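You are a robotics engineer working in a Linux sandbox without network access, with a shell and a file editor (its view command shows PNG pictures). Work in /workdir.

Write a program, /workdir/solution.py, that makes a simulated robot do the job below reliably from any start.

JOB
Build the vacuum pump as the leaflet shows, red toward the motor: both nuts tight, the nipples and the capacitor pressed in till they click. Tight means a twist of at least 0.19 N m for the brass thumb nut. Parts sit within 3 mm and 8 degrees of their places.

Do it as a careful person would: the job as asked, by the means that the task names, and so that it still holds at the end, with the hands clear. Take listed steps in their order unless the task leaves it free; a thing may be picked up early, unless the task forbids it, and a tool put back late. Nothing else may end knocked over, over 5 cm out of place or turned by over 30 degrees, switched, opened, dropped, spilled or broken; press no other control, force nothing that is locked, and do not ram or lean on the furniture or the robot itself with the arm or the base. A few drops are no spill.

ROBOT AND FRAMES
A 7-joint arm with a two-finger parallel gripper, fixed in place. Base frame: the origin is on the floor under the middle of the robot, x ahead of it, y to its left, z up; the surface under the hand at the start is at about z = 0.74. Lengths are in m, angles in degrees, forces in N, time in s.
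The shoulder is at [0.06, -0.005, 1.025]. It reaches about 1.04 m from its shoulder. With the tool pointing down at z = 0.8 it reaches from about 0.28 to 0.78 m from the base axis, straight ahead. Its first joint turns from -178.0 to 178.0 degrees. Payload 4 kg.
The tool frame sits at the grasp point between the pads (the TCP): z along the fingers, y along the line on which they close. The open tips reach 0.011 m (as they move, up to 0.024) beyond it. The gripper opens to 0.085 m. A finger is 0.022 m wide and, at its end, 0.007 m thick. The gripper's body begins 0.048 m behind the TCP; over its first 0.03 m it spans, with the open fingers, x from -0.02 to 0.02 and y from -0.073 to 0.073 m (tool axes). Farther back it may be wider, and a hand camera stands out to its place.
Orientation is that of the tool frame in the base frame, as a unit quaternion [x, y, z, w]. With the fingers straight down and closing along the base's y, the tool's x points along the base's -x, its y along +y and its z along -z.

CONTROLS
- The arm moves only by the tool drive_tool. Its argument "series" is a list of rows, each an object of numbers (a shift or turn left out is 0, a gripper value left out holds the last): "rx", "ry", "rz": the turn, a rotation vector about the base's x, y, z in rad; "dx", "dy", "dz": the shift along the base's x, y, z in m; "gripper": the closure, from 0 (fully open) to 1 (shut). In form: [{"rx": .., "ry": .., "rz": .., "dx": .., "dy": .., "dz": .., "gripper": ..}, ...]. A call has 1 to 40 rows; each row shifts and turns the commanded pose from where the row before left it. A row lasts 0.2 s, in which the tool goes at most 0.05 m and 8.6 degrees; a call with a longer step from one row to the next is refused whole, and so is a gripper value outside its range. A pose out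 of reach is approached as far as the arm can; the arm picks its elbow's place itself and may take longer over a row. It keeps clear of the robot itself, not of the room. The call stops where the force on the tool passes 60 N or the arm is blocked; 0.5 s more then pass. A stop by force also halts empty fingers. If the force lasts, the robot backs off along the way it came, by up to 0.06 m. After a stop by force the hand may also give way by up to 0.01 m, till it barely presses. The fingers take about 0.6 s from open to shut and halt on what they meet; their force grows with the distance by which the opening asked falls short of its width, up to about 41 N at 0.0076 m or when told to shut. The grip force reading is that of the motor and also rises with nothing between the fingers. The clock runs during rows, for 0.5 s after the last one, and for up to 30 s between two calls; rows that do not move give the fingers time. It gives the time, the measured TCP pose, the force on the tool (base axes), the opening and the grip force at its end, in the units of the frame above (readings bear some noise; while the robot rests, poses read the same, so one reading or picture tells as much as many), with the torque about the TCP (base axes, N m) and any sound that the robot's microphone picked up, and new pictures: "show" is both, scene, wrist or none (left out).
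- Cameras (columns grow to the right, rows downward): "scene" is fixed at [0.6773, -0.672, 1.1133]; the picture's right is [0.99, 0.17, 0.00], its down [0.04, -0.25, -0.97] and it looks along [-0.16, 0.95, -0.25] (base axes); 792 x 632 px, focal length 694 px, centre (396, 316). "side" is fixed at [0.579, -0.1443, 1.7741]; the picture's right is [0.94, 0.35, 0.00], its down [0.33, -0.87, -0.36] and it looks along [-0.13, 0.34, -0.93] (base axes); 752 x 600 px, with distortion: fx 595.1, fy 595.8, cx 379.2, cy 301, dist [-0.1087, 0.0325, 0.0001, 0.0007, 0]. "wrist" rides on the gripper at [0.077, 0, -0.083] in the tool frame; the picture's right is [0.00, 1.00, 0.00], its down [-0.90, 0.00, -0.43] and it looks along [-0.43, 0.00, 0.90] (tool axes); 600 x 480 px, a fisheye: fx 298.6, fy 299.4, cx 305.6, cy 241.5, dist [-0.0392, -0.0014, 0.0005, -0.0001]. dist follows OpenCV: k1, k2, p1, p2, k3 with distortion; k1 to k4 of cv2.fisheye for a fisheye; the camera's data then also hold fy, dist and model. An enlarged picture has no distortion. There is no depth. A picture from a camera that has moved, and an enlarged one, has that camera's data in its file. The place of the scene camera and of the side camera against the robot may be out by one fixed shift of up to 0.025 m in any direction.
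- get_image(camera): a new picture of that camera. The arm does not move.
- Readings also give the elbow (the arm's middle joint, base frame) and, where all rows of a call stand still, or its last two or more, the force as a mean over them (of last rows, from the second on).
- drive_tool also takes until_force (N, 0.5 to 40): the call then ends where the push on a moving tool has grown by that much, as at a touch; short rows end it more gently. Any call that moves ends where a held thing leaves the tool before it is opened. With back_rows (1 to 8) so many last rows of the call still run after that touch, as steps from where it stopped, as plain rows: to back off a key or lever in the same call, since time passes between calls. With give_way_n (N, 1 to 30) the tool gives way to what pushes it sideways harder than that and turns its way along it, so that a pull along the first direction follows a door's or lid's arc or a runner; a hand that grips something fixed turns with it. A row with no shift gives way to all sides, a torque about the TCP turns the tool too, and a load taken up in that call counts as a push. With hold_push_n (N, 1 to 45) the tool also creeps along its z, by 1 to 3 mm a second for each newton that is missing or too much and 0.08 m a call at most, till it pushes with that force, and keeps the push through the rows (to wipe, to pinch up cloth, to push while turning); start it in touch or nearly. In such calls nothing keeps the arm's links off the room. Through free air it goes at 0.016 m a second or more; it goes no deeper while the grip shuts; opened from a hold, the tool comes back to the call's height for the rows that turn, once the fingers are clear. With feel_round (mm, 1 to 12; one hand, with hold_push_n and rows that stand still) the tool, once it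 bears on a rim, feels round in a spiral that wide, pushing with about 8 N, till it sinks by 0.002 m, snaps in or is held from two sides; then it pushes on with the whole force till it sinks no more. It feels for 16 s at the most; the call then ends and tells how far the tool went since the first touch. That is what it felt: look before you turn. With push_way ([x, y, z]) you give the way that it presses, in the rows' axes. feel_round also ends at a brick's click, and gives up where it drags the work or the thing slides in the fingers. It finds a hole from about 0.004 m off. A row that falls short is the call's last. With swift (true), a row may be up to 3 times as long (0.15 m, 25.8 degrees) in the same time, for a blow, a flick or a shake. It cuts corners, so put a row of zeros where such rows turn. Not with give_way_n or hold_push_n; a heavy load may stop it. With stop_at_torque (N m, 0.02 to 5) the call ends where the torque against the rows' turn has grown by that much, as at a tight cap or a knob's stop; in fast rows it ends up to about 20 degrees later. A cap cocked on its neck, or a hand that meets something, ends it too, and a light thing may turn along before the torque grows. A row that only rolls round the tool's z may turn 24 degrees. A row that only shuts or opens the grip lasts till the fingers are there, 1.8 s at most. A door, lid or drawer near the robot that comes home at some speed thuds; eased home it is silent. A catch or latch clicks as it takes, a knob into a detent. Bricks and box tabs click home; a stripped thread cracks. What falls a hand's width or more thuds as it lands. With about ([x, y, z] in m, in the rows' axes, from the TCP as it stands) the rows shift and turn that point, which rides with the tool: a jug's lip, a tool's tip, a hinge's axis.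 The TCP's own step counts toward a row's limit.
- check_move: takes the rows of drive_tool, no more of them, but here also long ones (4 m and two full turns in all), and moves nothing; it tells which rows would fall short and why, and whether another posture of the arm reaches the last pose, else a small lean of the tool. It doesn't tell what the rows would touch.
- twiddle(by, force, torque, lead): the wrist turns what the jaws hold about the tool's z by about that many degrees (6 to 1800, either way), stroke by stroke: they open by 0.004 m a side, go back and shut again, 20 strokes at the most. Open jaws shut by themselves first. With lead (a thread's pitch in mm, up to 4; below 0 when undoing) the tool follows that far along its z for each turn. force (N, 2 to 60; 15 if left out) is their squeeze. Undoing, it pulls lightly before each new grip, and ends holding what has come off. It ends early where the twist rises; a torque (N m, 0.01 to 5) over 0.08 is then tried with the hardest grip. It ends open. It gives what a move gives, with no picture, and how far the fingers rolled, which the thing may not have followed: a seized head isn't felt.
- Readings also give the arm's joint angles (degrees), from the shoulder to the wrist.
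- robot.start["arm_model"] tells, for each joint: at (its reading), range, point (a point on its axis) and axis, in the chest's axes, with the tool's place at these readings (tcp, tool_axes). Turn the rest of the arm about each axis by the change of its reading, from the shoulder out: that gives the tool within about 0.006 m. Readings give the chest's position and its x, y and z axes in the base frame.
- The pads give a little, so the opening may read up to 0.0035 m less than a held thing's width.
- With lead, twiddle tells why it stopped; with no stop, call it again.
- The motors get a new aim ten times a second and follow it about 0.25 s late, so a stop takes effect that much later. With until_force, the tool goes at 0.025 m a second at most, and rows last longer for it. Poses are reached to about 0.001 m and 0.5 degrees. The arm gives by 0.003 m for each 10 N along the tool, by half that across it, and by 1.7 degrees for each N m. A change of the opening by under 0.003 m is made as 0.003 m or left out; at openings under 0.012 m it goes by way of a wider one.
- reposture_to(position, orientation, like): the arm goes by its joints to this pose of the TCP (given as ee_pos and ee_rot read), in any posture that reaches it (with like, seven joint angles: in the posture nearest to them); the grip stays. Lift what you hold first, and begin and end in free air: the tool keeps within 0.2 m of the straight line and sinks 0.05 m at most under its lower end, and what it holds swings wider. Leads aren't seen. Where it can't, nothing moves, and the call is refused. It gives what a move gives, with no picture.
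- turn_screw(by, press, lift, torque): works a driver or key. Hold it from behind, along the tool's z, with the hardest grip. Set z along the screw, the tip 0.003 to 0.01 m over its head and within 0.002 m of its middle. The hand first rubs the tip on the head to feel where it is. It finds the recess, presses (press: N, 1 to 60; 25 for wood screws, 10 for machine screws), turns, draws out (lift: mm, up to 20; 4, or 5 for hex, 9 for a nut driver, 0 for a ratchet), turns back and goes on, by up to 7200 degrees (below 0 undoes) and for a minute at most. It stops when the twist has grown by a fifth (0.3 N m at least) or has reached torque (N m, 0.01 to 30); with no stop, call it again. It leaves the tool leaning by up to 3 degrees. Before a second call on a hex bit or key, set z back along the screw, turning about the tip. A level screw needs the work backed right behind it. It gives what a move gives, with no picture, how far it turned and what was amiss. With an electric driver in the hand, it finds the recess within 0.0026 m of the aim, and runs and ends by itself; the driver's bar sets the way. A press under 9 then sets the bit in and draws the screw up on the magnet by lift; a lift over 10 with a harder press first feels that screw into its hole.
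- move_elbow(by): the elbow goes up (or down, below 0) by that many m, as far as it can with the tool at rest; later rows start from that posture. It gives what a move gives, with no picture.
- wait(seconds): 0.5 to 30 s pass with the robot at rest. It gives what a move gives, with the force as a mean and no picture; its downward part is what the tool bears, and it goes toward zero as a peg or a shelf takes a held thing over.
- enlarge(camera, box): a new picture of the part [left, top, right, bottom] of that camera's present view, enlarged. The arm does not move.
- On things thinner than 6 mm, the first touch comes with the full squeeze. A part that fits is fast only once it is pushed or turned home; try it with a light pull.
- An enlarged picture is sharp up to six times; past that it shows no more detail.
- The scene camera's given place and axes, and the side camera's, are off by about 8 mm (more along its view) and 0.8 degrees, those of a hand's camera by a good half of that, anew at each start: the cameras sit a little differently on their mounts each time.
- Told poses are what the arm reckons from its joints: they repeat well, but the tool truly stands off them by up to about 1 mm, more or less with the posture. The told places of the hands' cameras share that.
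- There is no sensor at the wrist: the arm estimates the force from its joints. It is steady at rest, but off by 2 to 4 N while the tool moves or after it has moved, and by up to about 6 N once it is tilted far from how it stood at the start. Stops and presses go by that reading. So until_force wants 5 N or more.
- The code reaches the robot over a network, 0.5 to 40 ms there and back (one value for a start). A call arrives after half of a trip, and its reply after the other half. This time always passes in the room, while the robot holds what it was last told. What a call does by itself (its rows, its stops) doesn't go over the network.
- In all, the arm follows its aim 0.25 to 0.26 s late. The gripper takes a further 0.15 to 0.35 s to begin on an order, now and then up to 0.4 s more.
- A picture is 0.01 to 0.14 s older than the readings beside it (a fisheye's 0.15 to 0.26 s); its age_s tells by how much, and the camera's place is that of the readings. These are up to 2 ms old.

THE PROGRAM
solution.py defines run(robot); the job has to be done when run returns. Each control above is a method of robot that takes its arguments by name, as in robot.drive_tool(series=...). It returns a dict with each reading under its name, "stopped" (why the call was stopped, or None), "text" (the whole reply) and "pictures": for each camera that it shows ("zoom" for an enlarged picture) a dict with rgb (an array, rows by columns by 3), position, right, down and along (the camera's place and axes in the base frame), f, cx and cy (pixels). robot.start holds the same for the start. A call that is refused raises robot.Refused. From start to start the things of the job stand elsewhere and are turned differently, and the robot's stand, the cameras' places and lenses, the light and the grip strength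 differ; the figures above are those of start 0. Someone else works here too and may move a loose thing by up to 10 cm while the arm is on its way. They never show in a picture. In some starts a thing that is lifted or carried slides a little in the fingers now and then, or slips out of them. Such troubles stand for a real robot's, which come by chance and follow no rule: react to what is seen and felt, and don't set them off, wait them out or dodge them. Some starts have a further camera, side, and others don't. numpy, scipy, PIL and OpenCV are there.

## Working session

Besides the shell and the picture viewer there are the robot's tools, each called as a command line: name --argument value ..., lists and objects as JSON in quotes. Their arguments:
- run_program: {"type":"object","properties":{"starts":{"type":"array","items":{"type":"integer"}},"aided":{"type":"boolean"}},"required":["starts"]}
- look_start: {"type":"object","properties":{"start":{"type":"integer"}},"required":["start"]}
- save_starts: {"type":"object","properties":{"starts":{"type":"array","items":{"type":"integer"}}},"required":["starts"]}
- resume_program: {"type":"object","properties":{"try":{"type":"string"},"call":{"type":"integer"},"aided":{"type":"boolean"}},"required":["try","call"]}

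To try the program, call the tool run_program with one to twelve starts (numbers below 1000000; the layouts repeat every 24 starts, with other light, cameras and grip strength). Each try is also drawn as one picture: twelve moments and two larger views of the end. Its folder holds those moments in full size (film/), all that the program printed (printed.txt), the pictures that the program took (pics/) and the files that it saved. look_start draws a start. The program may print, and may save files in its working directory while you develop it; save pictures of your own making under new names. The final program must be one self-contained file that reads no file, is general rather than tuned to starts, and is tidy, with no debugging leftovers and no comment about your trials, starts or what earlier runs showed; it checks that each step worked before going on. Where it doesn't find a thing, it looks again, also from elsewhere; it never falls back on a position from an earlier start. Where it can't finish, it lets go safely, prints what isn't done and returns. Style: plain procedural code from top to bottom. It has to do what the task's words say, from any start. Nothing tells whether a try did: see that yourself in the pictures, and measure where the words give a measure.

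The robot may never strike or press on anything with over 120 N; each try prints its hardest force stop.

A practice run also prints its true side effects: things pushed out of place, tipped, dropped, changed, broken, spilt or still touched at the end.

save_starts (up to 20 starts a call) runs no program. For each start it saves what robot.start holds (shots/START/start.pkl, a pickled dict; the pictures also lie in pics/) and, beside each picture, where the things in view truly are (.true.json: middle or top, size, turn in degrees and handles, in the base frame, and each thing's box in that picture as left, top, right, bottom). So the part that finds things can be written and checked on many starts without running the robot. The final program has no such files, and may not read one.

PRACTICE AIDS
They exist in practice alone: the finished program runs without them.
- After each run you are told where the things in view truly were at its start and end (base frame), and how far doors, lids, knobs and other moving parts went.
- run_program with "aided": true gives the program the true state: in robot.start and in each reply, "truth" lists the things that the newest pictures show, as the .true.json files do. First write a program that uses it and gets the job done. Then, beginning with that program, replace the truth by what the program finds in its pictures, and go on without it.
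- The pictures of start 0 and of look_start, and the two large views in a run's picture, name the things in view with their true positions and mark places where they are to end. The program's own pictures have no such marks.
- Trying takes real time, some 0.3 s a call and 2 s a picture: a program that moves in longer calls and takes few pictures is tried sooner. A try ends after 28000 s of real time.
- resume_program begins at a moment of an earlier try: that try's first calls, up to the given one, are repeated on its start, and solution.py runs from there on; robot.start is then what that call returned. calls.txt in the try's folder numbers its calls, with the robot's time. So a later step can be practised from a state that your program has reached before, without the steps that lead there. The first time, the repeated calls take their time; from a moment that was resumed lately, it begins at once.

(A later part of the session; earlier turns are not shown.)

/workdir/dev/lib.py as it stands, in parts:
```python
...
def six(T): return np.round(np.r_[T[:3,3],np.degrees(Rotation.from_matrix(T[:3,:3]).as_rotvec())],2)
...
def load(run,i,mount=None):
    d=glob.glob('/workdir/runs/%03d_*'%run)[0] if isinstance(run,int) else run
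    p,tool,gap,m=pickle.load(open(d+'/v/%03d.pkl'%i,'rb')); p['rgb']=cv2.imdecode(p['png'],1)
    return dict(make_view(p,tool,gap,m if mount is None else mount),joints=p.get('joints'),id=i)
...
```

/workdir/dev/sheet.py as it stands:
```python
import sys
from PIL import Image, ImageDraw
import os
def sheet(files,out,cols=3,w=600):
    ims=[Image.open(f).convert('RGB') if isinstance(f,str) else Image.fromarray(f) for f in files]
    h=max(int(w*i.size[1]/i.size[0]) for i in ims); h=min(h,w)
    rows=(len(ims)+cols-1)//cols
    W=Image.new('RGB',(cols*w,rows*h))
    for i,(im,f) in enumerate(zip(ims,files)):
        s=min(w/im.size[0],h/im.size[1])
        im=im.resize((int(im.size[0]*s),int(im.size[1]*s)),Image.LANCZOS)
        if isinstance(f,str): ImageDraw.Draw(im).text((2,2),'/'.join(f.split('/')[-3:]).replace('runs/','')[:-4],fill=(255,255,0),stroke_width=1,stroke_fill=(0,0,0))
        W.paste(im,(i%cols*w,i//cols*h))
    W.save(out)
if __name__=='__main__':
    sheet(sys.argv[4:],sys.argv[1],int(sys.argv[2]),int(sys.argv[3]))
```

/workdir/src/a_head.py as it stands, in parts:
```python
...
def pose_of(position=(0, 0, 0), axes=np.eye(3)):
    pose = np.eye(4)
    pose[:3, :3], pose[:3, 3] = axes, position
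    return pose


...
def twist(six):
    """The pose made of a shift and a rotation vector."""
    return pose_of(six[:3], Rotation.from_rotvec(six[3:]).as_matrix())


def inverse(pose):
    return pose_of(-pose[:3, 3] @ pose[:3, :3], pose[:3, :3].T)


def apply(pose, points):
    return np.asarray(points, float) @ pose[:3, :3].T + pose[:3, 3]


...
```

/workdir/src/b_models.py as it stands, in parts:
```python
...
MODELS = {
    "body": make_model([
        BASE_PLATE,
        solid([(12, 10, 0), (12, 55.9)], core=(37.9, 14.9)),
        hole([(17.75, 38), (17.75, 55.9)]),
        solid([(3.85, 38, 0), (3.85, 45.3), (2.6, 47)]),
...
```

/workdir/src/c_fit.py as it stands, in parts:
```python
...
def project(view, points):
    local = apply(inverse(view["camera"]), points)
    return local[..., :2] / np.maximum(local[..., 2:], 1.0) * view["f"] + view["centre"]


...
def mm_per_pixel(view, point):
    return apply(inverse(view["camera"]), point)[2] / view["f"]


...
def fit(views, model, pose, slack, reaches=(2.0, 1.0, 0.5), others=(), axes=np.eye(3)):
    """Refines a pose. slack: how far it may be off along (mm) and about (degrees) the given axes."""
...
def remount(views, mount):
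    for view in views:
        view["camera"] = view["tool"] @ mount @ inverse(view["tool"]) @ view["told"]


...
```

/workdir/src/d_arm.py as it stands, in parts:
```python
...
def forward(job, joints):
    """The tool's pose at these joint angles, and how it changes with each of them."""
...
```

run_program --starts '[1,2,5,6,8,9,11]'

```text
start 1: the program ran to its end; ended at 82 s after 63 calls; force stops 0; side effects: none; picture: runs/010_start1/film.png
truly, at the start (base frame, m): piston middle [0.331, 0.208, 0.759], turned 121.0 degrees; diaphragm middle [0.324, 0.434, 0.763], turned 139.0 degrees; chamber plate middle [0.095, 0.516, 0.756], turned -82.0 degrees; valve plate middle [0.421, 0.153, 0.755], turned 41.0 degrees; red valve middle [0.404, 0.235, 0.757], turned -122.0 degrees; blue valve middle [0.314, 0.324, 0.757], turned -88.0 degrees; pump gasket middle [0.349, 0.48, 0.759], turned -45.0 degrees; pump head middle [0.629, 0.207, 0.76], turned -45.0 degrees; steel collar middle [0.641, -0.08, 0.744], turned -82.0 degrees; steel collar middle [0.61, 0.144, 0.754], turned 0.0 degrees; brass thumb nut middle [0.437, 0.074, 0.757], turned 71.0 degrees; brass thumb nut middle [0.545, 0.104, 0.757], turned 75.0 degrees; red hose nipple middle [0.716, 0.101, 0.758], turned -123.0 degrees; blue hose nipple middle [0.487, -0.002, 0.758], turned -50.0 degrees; motor capacitor middle [0.763, 0.131, 0.763], turned -160.0 degrees; pump body middle [0.445, 0.313, 0.809], turned -45.0 degrees
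truly, at the end (base frame, m): piston middle [0.331, 0.208, 0.759], turned 121.0 degrees; diaphragm middle [0.324, 0.434, 0.763], turned 139.0 degrees; chamber plate middle [0.095, 0.516, 0.756], turned -82.0 degrees; valve plate middle [0.421, 0.153, 0.755], turned 41.0 degrees; red valve middle [0.404, 0.235, 0.757], turned -122.0 degrees; blue valve middle [0.314, 0.324, 0.757], turned -88.0 degrees; pump gasket middle [0.349, 0.48, 0.759], turned -45.0 degrees; pump head middle [0.629, 0.207, 0.76], turned -45.0 degrees; steel collar middle [0.641, -0.08, 0.744], turned -82.0 degrees; steel collar middle [0.61, 0.144, 0.754], turned 0.0 degrees; brass thumb nut middle [0.437, 0.074, 0.757], turned 71.0 degrees; brass thumb nut middle [0.545, 0.104, 0.757], turned 75.0 degrees; red hose nipple middle [0.716, 0.101, 0.758], turned -123.0 degrees; blue hose nipple middle [0.487, -0.002, 0.758], turned -50.0 degrees; motor capacitor middle [0.763, 0.131, 0.763], turned -160.0 degrees

start 2: the program ran to its end; ended at 81 s after 61 calls; force stops 0; side effects: none; picture: runs/010_start2/film.png
truly, at the start (base frame, m): piston middle [0.423, 0.414, 0.759], turned 131.0 degrees; diaphragm middle [0.221, 0.491, 0.757], turned 178.0 degrees; chamber plate middle [0.449, 0.662, 0.753], turned -112.0 degrees; valve plate middle [0.26, 0.363, 0.755], turned -50.0 degrees; red valve middle [0.421, 0.31, 0.757], turned -123.0 degrees; blue valve middle [0.499, 0.26, 0.757], turned 80.0 degrees; pump gasket middle [0.455, 0.515, 0.759], turned -45.0 degrees; pump head middle [0.757, 0.178, 0.76], turned 140.0 degrees; steel collar middle [0.85, 0.106, 0.754], turned 53.0 degrees; steel collar middle [0.728, 0.083, 0.754], turned -174.0 degrees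; brass thumb nut middle [0.567, 0.037, 0.749], turned 75.0 degrees; brass thumb nut middle [0.875, 0.167, 0.757], turned -85.0 degrees; red hose nipple middle [0.687, 0.17, 0.758], turned 61.0 degrees; blue hose nipple middle [0.661, 0.08, 0.758], turned 57.0 degrees; motor capacitor middle [0.787, 0.069, 0.763], turned 133.0 degrees; pump body middle [0.551, 0.349, 0.809], turned -45.0 degrees
truly, at the end (base frame, m): piston middle [0.423, 0.414, 0.759], turned 131.0 degrees; diaphragm middle [0.221, 0.491, 0.757], turned 178.0 degrees; chamber plate middle [0.449, 0.662, 0.753], turned -112.0 degrees; valve plate middle [0.26, 0.363, 0.755], turned -50.0 degrees; red valve middle [0.421, 0.31, 0.757], turned -123.0 degrees; blue valve middle [0.499, 0.26, 0.757], turned 80.0 degrees; pump gasket middle [0.455, 0.515, 0.759], turned -45.0 degrees; pump head middle [0.757, 0.178, 0.76], turned 140.0 degrees; steel collar middle [0.85, 0.106, 0.754], turned 53.0 degrees; steel collar middle [0.728, 0.083, 0.754], turned -174.0 degrees; brass thumb nut middle [0.567, 0.037, 0.749], turned 75.0 degrees; brass thumb nut middle [0.875, 0.167, 0.757], turned -85.0 degrees; red hose nipple middle [0.687, 0.17, 0.758], turned 61.0 degrees; blue hose nipple middle [0.661, 0.08, 0.758], turned 57.0 degrees; motor capacitor middle [0.787, 0.069, 0.763], turned 133.0 degrees

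start 5: the program ran to its end; ended at 81 s after 61 calls; force stops 0; side effects: none; picture: runs/010_start5/film.png
truly, at the start (base frame, m): piston middle [0.516, 0.18, 0.759], turned 125.0 degrees; diaphragm middle [0.442, 0.506, 0.767], turned 121.0 degrees; chamber plate middle [0.247, 0.513, 0.756], turned -101.0 degrees; valve plate middle [0.27, 0.365, 0.755], turned 41.0 degrees; red valve middle [0.413, 0.339, 0.757], turned -69.0 degrees; blue valve middle [0.488, 0.221, 0.757], turned -30.0 degrees; pump gasket middle [0.491, 0.48, 0.759], turned -45.0 degrees; pump head middle [0.77, 0.207, 0.76], turned -45.0 degrees; steel collar middle [0.889, 0.221, 0.744], turned -96.0 degrees; steel collar middle [0.75, 0.122, 0.754], turned -31.0 degrees; brass thumb nut middle [0.38, 0.29, 0.757], turned -112.0 degrees; brass thumb nut middle [0.723, 0.08, 0.757], turned 60.0 degrees; red hose nipple middle [0.723, -0.064, 0.758], turned 99.0 degrees; blue hose nipple middle [0.849, 0.061, 0.758], turned 75.0 degrees; motor capacitor middle [0.878, 0.141, 0.763], turned 138.0 degrees; pump body middle [0.586, 0.313, 0.809], turned -45.0 degrees
truly, at the end (base frame, m): piston middle [0.516, 0.18, 0.759], turned 125.0 degrees; diaphragm middle [0.442, 0.506, 0.767], turned 121.0 degrees; chamber plate middle [0.247, 0.513, 0.756], turned -101.0 degrees; valve plate middle [0.27, 0.365, 0.755], turned 41.0 degrees; red valve middle [0.413, 0.339, 0.757], turned -69.0 degrees; blue valve middle [0.488, 0.221, 0.757], turned -30.0 degrees; pump gasket middle [0.491, 0.48, 0.759], turned -45.0 degrees; pump head middle [0.77, 0.207, 0.76], turned -45.0 degrees; steel collar middle [0.889, 0.221, 0.744], turned -96.0 degrees; steel collar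 middle [0.75, 0.122, 0.754], turned -31.0 degrees; brass thumb nut middle [0.38, 0.29, 0.757], turned -112.0 degrees; brass thumb nut middle [0.723, 0.08, 0.757], turned 60.0 degrees; red hose nipple middle [0.723, -0.064, 0.758], turned 99.0 degrees; blue hose nipple middle [0.849, 0.061, 0.758], turned 75.0 degrees; motor capacitor middle [0.878, 0.141, 0.763], turned 138.0 degrees

start 6: the program ran to its end; ended at 79 s after 61 calls; force stops 0; side effects: none; picture: runs/010_start6/film.png
truly, at the start (base frame, m): piston middle [0.304, 0.38, 0.759], turned -75.0 degrees; diaphragm middle [0.232, 0.533, 0.757], turned 105.0 degrees; chamber plate middle [0.122, 0.672, 0.756], turned 110.0 degrees; valve plate middle [0.366, 0.284, 0.755], turned 96.0 degrees; red valve middle [0.38, 0.399, 0.757], turned -42.0 degrees; blue valve middle [0.337, 0.431, 0.757], turned 19.0 degrees; pump gasket middle [0.349, 0.621, 0.759], turned -45.0 degrees; pump head middle [0.629, 0.349, 0.76], turned -45.0 degrees; steel collar middle [0.528, 0.264, 0.754], turned -125.0 degrees; steel collar middle [0.701, 0.238, 0.754], turned -109.0 degrees; brass thumb nut middle [0.509, 0.352, 0.757], turned -72.0 degrees; brass thumb nut middle [0.567, 0.078, 0.757], turned 99.0 degrees; red hose nipple middle [0.613, 0.123, 0.758], turned 143.0 degrees; blue hose nipple middle [0.69, 0.283, 0.758], turned -131.0 degrees; motor capacitor middle [0.626, 0.276, 0.762], turned 55.0 degrees; pump body middle [0.445, 0.455, 0.809], turned -45.0 degrees
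truly, at the end (base frame, m): piston middle [0.304, 0.38, 0.759], turned -75.0 degrees; diaphragm middle [0.232, 0.533, 0.757], turned 105.0 degrees; chamber plate middle [0.122, 0.672, 0.756], turned 110.0 degrees; valve plate middle [0.366, 0.284, 0.755], turned 96.0 degrees; red valve middle [0.38, 0.399, 0.757], turned -42.0 degrees; blue valve middle [0.337, 0.431, 0.757], turned 19.0 degrees; pump gasket middle [0.349, 0.621, 0.759], turned -45.0 degrees; pump head middle [0.629, 0.349, 0.76], turned -45.0 degrees; steel collar middle [0.528, 0.264, 0.754], turned -125.0 degrees; steel collar middle [0.701, 0.238, 0.754], turned -109.0 degrees; brass thumb nut middle [0.509, 0.352, 0.757], turned -72.0 degrees; brass thumb nut middle [0.567, 0.078, 0.757], turned 99.0 degrees; red hose nipple middle [0.613, 0.123, 0.758], turned 143.0 degrees; blue hose nipple middle [0.69, 0.283, 0.758], turned -131.0 degrees; motor capacitor middle [0.626, 0.276, 0.762], turned 55.0 degrees

start 8: the program ran to its end; ended at 87 s after 65 calls; force stops 0; side effects: none; picture: runs/010_start8/film.png
truly, at the start (base frame, m): piston middle [0.557, 0.321, 0.759], turned 115.0 degrees; diaphragm middle [0.724, 0.438, 0.756], turned -12.0 degrees; chamber plate middle [0.47, 0.545, 0.756], turned -19.0 degrees; valve plate middle [0.395, 0.417, 0.755], turned 87.0 degrees; red valve middle [0.455, 0.3, 0.757], turned 138.0 degrees; blue valve middle [0.462, 0.126, 0.757], turned -75.0 degrees; pump gasket middle [0.636, 0.342, 0.759], turned -90.0 degrees; pump head middle [0.653, -0.057, 0.76], turned 88.0 degrees; steel collar middle [0.726, 0.155, 0.748], turned -89.0 degrees; steel collar middle [0.483, -0.111, 0.754], turned 14.0 degrees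; brass thumb nut middle [0.424, -0.029, 0.757], turned 85.0 degrees; brass thumb nut middle [0.538, -0.154, 0.757], turned 5.0 degrees; red hose nipple middle [0.683, -0.155, 0.758], turned -164.0 degrees; blue hose nipple middle [0.416, -0.148, 0.758], turned 45.0 degrees; motor capacitor middle [0.476, -0.18, 0.762], turned 18.0 degrees; pump body middle [0.586, 0.157, 0.809], turned -90.0 degrees
truly, at the end (base frame, m): piston middle [0.557, 0.321, 0.759], turned 115.0 degrees; diaphragm middle [0.724, 0.438, 0.756], turned -12.0 degrees; chamber plate middle [0.47, 0.545, 0.756], turned -19.0 degrees; valve plate middle [0.395, 0.417, 0.755], turned 87.0 degrees; red valve middle [0.455, 0.3, 0.757], turned 138.0 degrees; blue valve middle [0.462, 0.126, 0.757], turned -75.0 degrees; pump gasket middle [0.636, 0.342, 0.759], turned -90.0 degrees; pump head middle [0.653, -0.057, 0.76], turned 88.0 degrees; steel collar middle [0.726, 0.155, 0.748], turned -89.0 degrees; steel collar middle [0.483, -0.111, 0.754], turned 14.0 degrees; brass thumb nut middle [0.424, -0.029, 0.757], turned 85.0 degrees; brass thumb nut middle [0.538, -0.154, 0.757], turned 5.0 degrees; red hose nipple middle [0.683, -0.155, 0.758], turned -164.0 degrees; blue hose nipple middle [0.416, -0.148, 0.758], turned 45.0 degrees; motor capacitor middle [0.476, -0.18, 0.762], turned 18.0 degrees

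start 9: the program crashed; ended at 9 s after 3 calls; force stops 0; side effects: none; picture: runs/010_start9/film.png
truly, at the start (base frame, m): piston middle [0.438, 0.377, 0.759], turned -45.0 degrees; diaphragm middle [0.428, 0.527, 0.766], turned 173.0 degrees; chamber plate middle [0.452, 0.19, 0.756], turned -120.0 degrees; valve plate middle [0.267, 0.395, 0.755], turned 39.0 degrees; red valve middle [0.495, 0.279, 0.757], turned -34.0 degrees; blue valve middle [0.439, 0.295, 0.757], turned 28.0 degrees; pump gasket middle [0.491, 0.479, 0.759], turned -45.0 degrees; pump head middle [0.718, -0.062, 0.76], turned -151.0 degrees; steel collar middle [0.609, 0.158, 0.754], turned -156.0 degrees; steel collar middle [0.606, 0.026, 0.754], turned -29.0 degrees; brass thumb nut middle [0.36, 0.295, 0.757], turned -10.0 degrees; brass thumb nut middle [0.703, 0.038, 0.757], turned -33.0 degrees; red hose nipple middle [0.807, 0.004, 0.758], turned 98.0 degrees; blue hose nipple middle [0.781, 0.111, 0.758], turned 85.0 degrees; motor capacitor middle [0.851, 0.076, 0.762], turned 16.0 degrees; pump body middle [0.586, 0.313, 0.809], turned -45.0 degrees
truly, at the end (base frame, m): piston middle [0.438, 0.377, 0.759], turned -45.0 degrees; diaphragm middle [0.428, 0.527, 0.766], turned 173.0 degrees; chamber plate middle [0.452, 0.19, 0.756], turned -120.0 degrees; valve plate middle [0.267, 0.395, 0.755], turned 39.0 degrees; red valve middle [0.495, 0.279, 0.757], turned -34.0 degrees; blue valve middle [0.439, 0.295, 0.757], turned 28.0 degrees; pump gasket middle [0.491, 0.479, 0.759], turned -45.0 degrees; pump head middle [0.718, -0.062, 0.76], turned -151.0 degrees; steel collar middle [0.609, 0.158, 0.754], turned -156.0 degrees; steel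 collar middle [0.606, 0.026, 0.754], turned -29.0 degrees; brass thumb nut middle [0.36, 0.295, 0.757], turned -10.0 degrees; brass thumb nut middle [0.703, 0.038, 0.757], turned -33.0 degrees; red hose nipple middle [0.807, 0.004, 0.758], turned 98.0 degrees; blue hose nipple middle [0.781, 0.111, 0.758], turned 85.0 degrees; motor capacitor middle [0.851, 0.076, 0.762], turned 16.0 degrees; pump body middle [0.586, 0.313, 0.809], turned -45.0 degrees
Traceback (most recent call last):
  File "solution.py", line 823, in run
    v=find_leaflet(job); log(six(inverse(job['pump'])@job['fixed'][2][1]))
  File "solution.py", line 762, in find_leaflet
    raise Setback("the leaflet is nowhere to be seen")
<run_path>.Setback: the leaflet is nowhere to be seen

start 11: the program ran to its end; ended at 83 s after 62 calls; force stops 0; side effects: none; picture: runs/010_start11/film.png
truly, at the start (base frame, m): piston middle [0.327, 0.38, 0.759], turned 36.0 degrees; diaphragm middle [0.172, 0.305, 0.757], turned -53.0 degrees; chamber plate middle [0.088, 0.457, 0.756], turned -164.0 degrees; valve plate middle [0.324, 0.612, 0.755], turned 35.0 degrees; red valve middle [0.371, 0.241, 0.757], turned -127.0 degrees; blue valve middle [0.264, 0.307, 0.757], turned 52.0 degrees; pump gasket middle [0.349, 0.479, 0.759], turned -45.0 degrees; pump head middle [0.746, 0.1, 0.76], turned 29.0 degrees; steel collar middle [0.385, 0.131, 0.754], turned 95.0 degrees; steel collar middle [0.673, 0.025, 0.754], turned 126.0 degrees; brass thumb nut middle [0.337, 0.198, 0.757], turned 162.0 degrees; brass thumb nut middle [0.596, 0.146, 0.757], turned 44.0 degrees; red hose nipple middle [0.523, 0.013, 0.758], turned 132.0 degrees; blue hose nipple middle [0.494, 0.031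, 0.758], turned 19.0 degrees; motor capacitor middle [0.568, 0.004, 0.762], turned 31.0 degrees; pump body middle [0.445, 0.313, 0.809], turned -45.0 degrees
truly, at the end (base frame, m): piston middle [0.327, 0.38, 0.759], turned 36.0 degrees; diaphragm middle [0.172, 0.305, 0.757], turned -53.0 degrees; chamber plate middle [0.088, 0.457, 0.756], turned -164.0 degrees; valve plate middle [0.324, 0.612, 0.755], turned 35.0 degrees; red valve middle [0.371, 0.241, 0.757], turned -127.0 degrees; blue valve middle [0.264, 0.307, 0.757], turned 52.0 degrees; pump gasket middle [0.349, 0.479, 0.759], turned -45.0 degrees; pump head middle [0.746, 0.1, 0.76], turned 29.0 degrees; steel collar middle [0.385, 0.131, 0.754], turned 95.0 degrees; steel collar middle [0.673, 0.025, 0.754], turned 126.0 degrees; brass thumb nut middle [0.337, 0.198, 0.757], turned 162.0 degrees; brass thumb nut middle [0.596, 0.146, 0.757], turned 44.0 degrees; red hose nipple middle [0.523, 0.013, 0.758], turned 132.0 degrees; blue hose nipple middle [0.494, 0.031, 0.758], turned 19.0 degrees; motor capacitor middle [0.568, 0.004, 0.762], turned 31.0 degrees
```

```bash
cd /workdir && head -qn3 runs/010_*/log.txt | grep -v "v2\]"; cat > /tmp/w/a.py <<'E'
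exec(open('/workdir/dev/lib.py').read())
body=MODELS['body']
corners=np.array([(x,y,z) for x in (-100,50) for y in (-40,70) for z in (10,80)])
for d in sorted(glob.glob('/workdir/runs/010_*')):
    if not os.path.exists(d+'/cal.pkl'): continue
    P,m,n=pickle.load(open(d+'/cal.pkl','rb')); job=pickle.load(open(d+'/job.pkl','rb'))
    V=[load(d,i,m) for i in range(4,n+1)]
    S=[fit([v],body,P,(5,5,5,.5,.5,2),(3,2,1.5,1,.7)) for v in V]
    px=[project(v,apply(p,corners)) for v,p in zip(V,S)]
    J=[forward(job,v['joints'])[1] for v in V]
    def res(x,w):
        remount(V,twist(x[:6])); W=apply(P@twist(np.r_[x[6:9],0,0,x[9]]),corners); out=[]
        for v,p,j in zip(V,px,J):
            e=j@x[10:]; T=pose_of(v['tool'][:3,3]); v['camera']=T@twist(np.r_[e[:3],e[3:]/300])@inverse(T)@v['camera']
            out.append((project(v,W)-p)*mm_per_pixel(v,W.mean(0)))
        return np.r_[np.ravel(out),x[10:]*w]
    for w in (1e5,100):
        r=least_squares(res,np.zeros(17),args=(w,),x_scale='jac'); x=r.x
        print(d[-7:],w,np.round(np.sqrt((r.fun[:-7].reshape(len(V),-1)**2).mean(1)*2),2),six(twist(x[:6])),six(P@twist(np.r_[x[6:9],0,0,x[9]]))[[0,1,2,5]],np.round(np.degrees(x[10:]),2) if w<1e4 else '')
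E
python3 /tmp/w/a.py
```

```text
[12 c1 v3] [-36.89 163.36  -9.75  -0.29   0.2    1.53]
[54 c3 v12] 0.83 9 [458.31 278.34 749.57   0.     0.   -44.9 ] [-0.51  4.03  1.55 -0.4   0.35 -0.37]
[12 c1 v3] [ 54.31 168.97  -5.16  -0.2   -0.02  -1.45]
[56 c3 v12] 0.83 9 [458.87 277.36 750.14   0.     0.   -44.95] [ 2.08  1.3   1.34 -0.27  0.14  0.56]
[12 c1 v3] [-30.88 164.55  -0.88  -0.11  -0.08  -0.75]
[56 c3 v12] 0.7 9 [565.63 312.42 749.51   0.     0.   -45.06] [-3.46  5.55  9.79  0.05 -0.22  0.28]
[13 c2 v3] [-123.14  163.84   -5.41   -0.23   -0.06   -0.51]
[55 c3 v12] 0.85 9 [600.54 277.73 749.52   0.     0.   -45.02] [-0.55 -4.13  1.37 -0.36  0.2   0.34]
[12 c2 v3] [-58.24 168.64  -5.46  -0.1   -0.01  -1.88]
[53 c3 v12] 0.83 9 [459.47 419.12 749.92   0.     0.   -45.  ] [ 2.01 -2.04 -2.93  0.24 -0.18 -0.48]
[13 c2 v3] [-36.19 173.56  -3.72  -0.08   0.12  -0.31]
[61 c3 v12] 0.83 9 [570.81 122.43 749.69   0.     0.   -89.95] [-4.24 -3.37  9.58 -0.17  0.26 -0.22]
_start1 100000.0 [0.37 0.47 0.38 0.12 0.19 0.27 0.24 0.2  0.14] [-0.54  4.    1.92 -0.4   0.33 -0.38] [458.29 278.39 749.28 -44.91] 
_start1 100 [0.16 0.2  0.34 0.12 0.1  0.17 0.17 0.19 0.14] [-0.62  4.23  1.61 -0.3   0.38 -0.43] [457.81 278.9  750.1  -44.82] [-0.01 -0.03 -0.05 -0.05 -0.04  0.09 -0.  ]
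start11 100000.0 [0.25 0.23 0.42 0.1  0.1  0.25 0.18 0.15 0.26] [ 2.    1.29  1.5  -0.27  0.16  0.57] [458.88 277.37 750.01 -44.98] 
start11 100 [0.22 0.2  0.41 0.12 0.11 0.13 0.15 0.21 0.2 ] [ 1.99  1.32  1.4  -0.25  0.16  0.59] [458.32 277.66 750.05 -44.93] [-0.   -0.03 -0.07  0.06  0.01 -0.04 -0.  ]
_start2 100000.0 [0.6  1.01 0.54 0.41 0.56 0.55 0.65 0.31 0.46] [-3.43  5.51  9.81  0.01 -0.21  0.24] [565.71 312.33 749.34 -45.02] 
_start2 100 [0.14 0.18 0.34 0.12 0.11 0.19 0.14 0.3  0.2 ] [-3.64  5.84  9.21  0.17 -0.11  0.07] [564.45 313.2  749.91 -44.86] [-0.    0.   -0.02 -0.01 -0.15  0.08 -0.  ]
_start5 100000.0 [0.18 0.19 0.29 0.2  0.27 0.29 0.19 0.17 0.11] [-0.65 -4.17  1.58 -0.36  0.21  0.34] [600.55 277.76 749.38 -45.01] 
_start5 100 [0.17 0.14 0.24 0.13 0.1  0.18 0.15 0.11 0.14] [-0.63 -4.05  1.22 -0.31  0.2   0.34] [600.06 277.8  749.4  -44.99] [-0.    0.07 -0.02 -0.05 -0.01  0.07  0.  ]
_start6 100000.0 [0.25 0.38 0.4  0.39 0.19 0.26 0.23 0.18 0.19] [ 1.83 -2.05 -2.63  0.25 -0.15 -0.47] [459.49 419.13 749.72 -45.  ] 
_start6 100 [0.11 0.26 0.29 0.17 0.08 0.12 0.11 0.11 0.17] [ 1.83 -1.92 -3.08  0.31 -0.12 -0.48] [458.7  419.56 750.57 -44.92] [-0.    0.02 -0.08 -0.09 -0.01  0.12 -0.  ]
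_start8 100000.0 [0.28 0.12 0.33 0.4  0.33 0.44 0.39 0.25 0.26] [-4.24 -3.41  9.82 -0.18  0.23 -0.23] [570.83 122.47 749.53 -89.94] 
_start8 100 [0.23 0.21 0.36 0.25 0.17 0.24 0.17 0.22 0.2 ] [-4.15 -3.3   9.37 -0.16  0.21 -0.13] [569.95 122.97 749.7  -89.91] [-0.02  0.01 -0.13  0.05  0.06 -0.   -0.  ]
```

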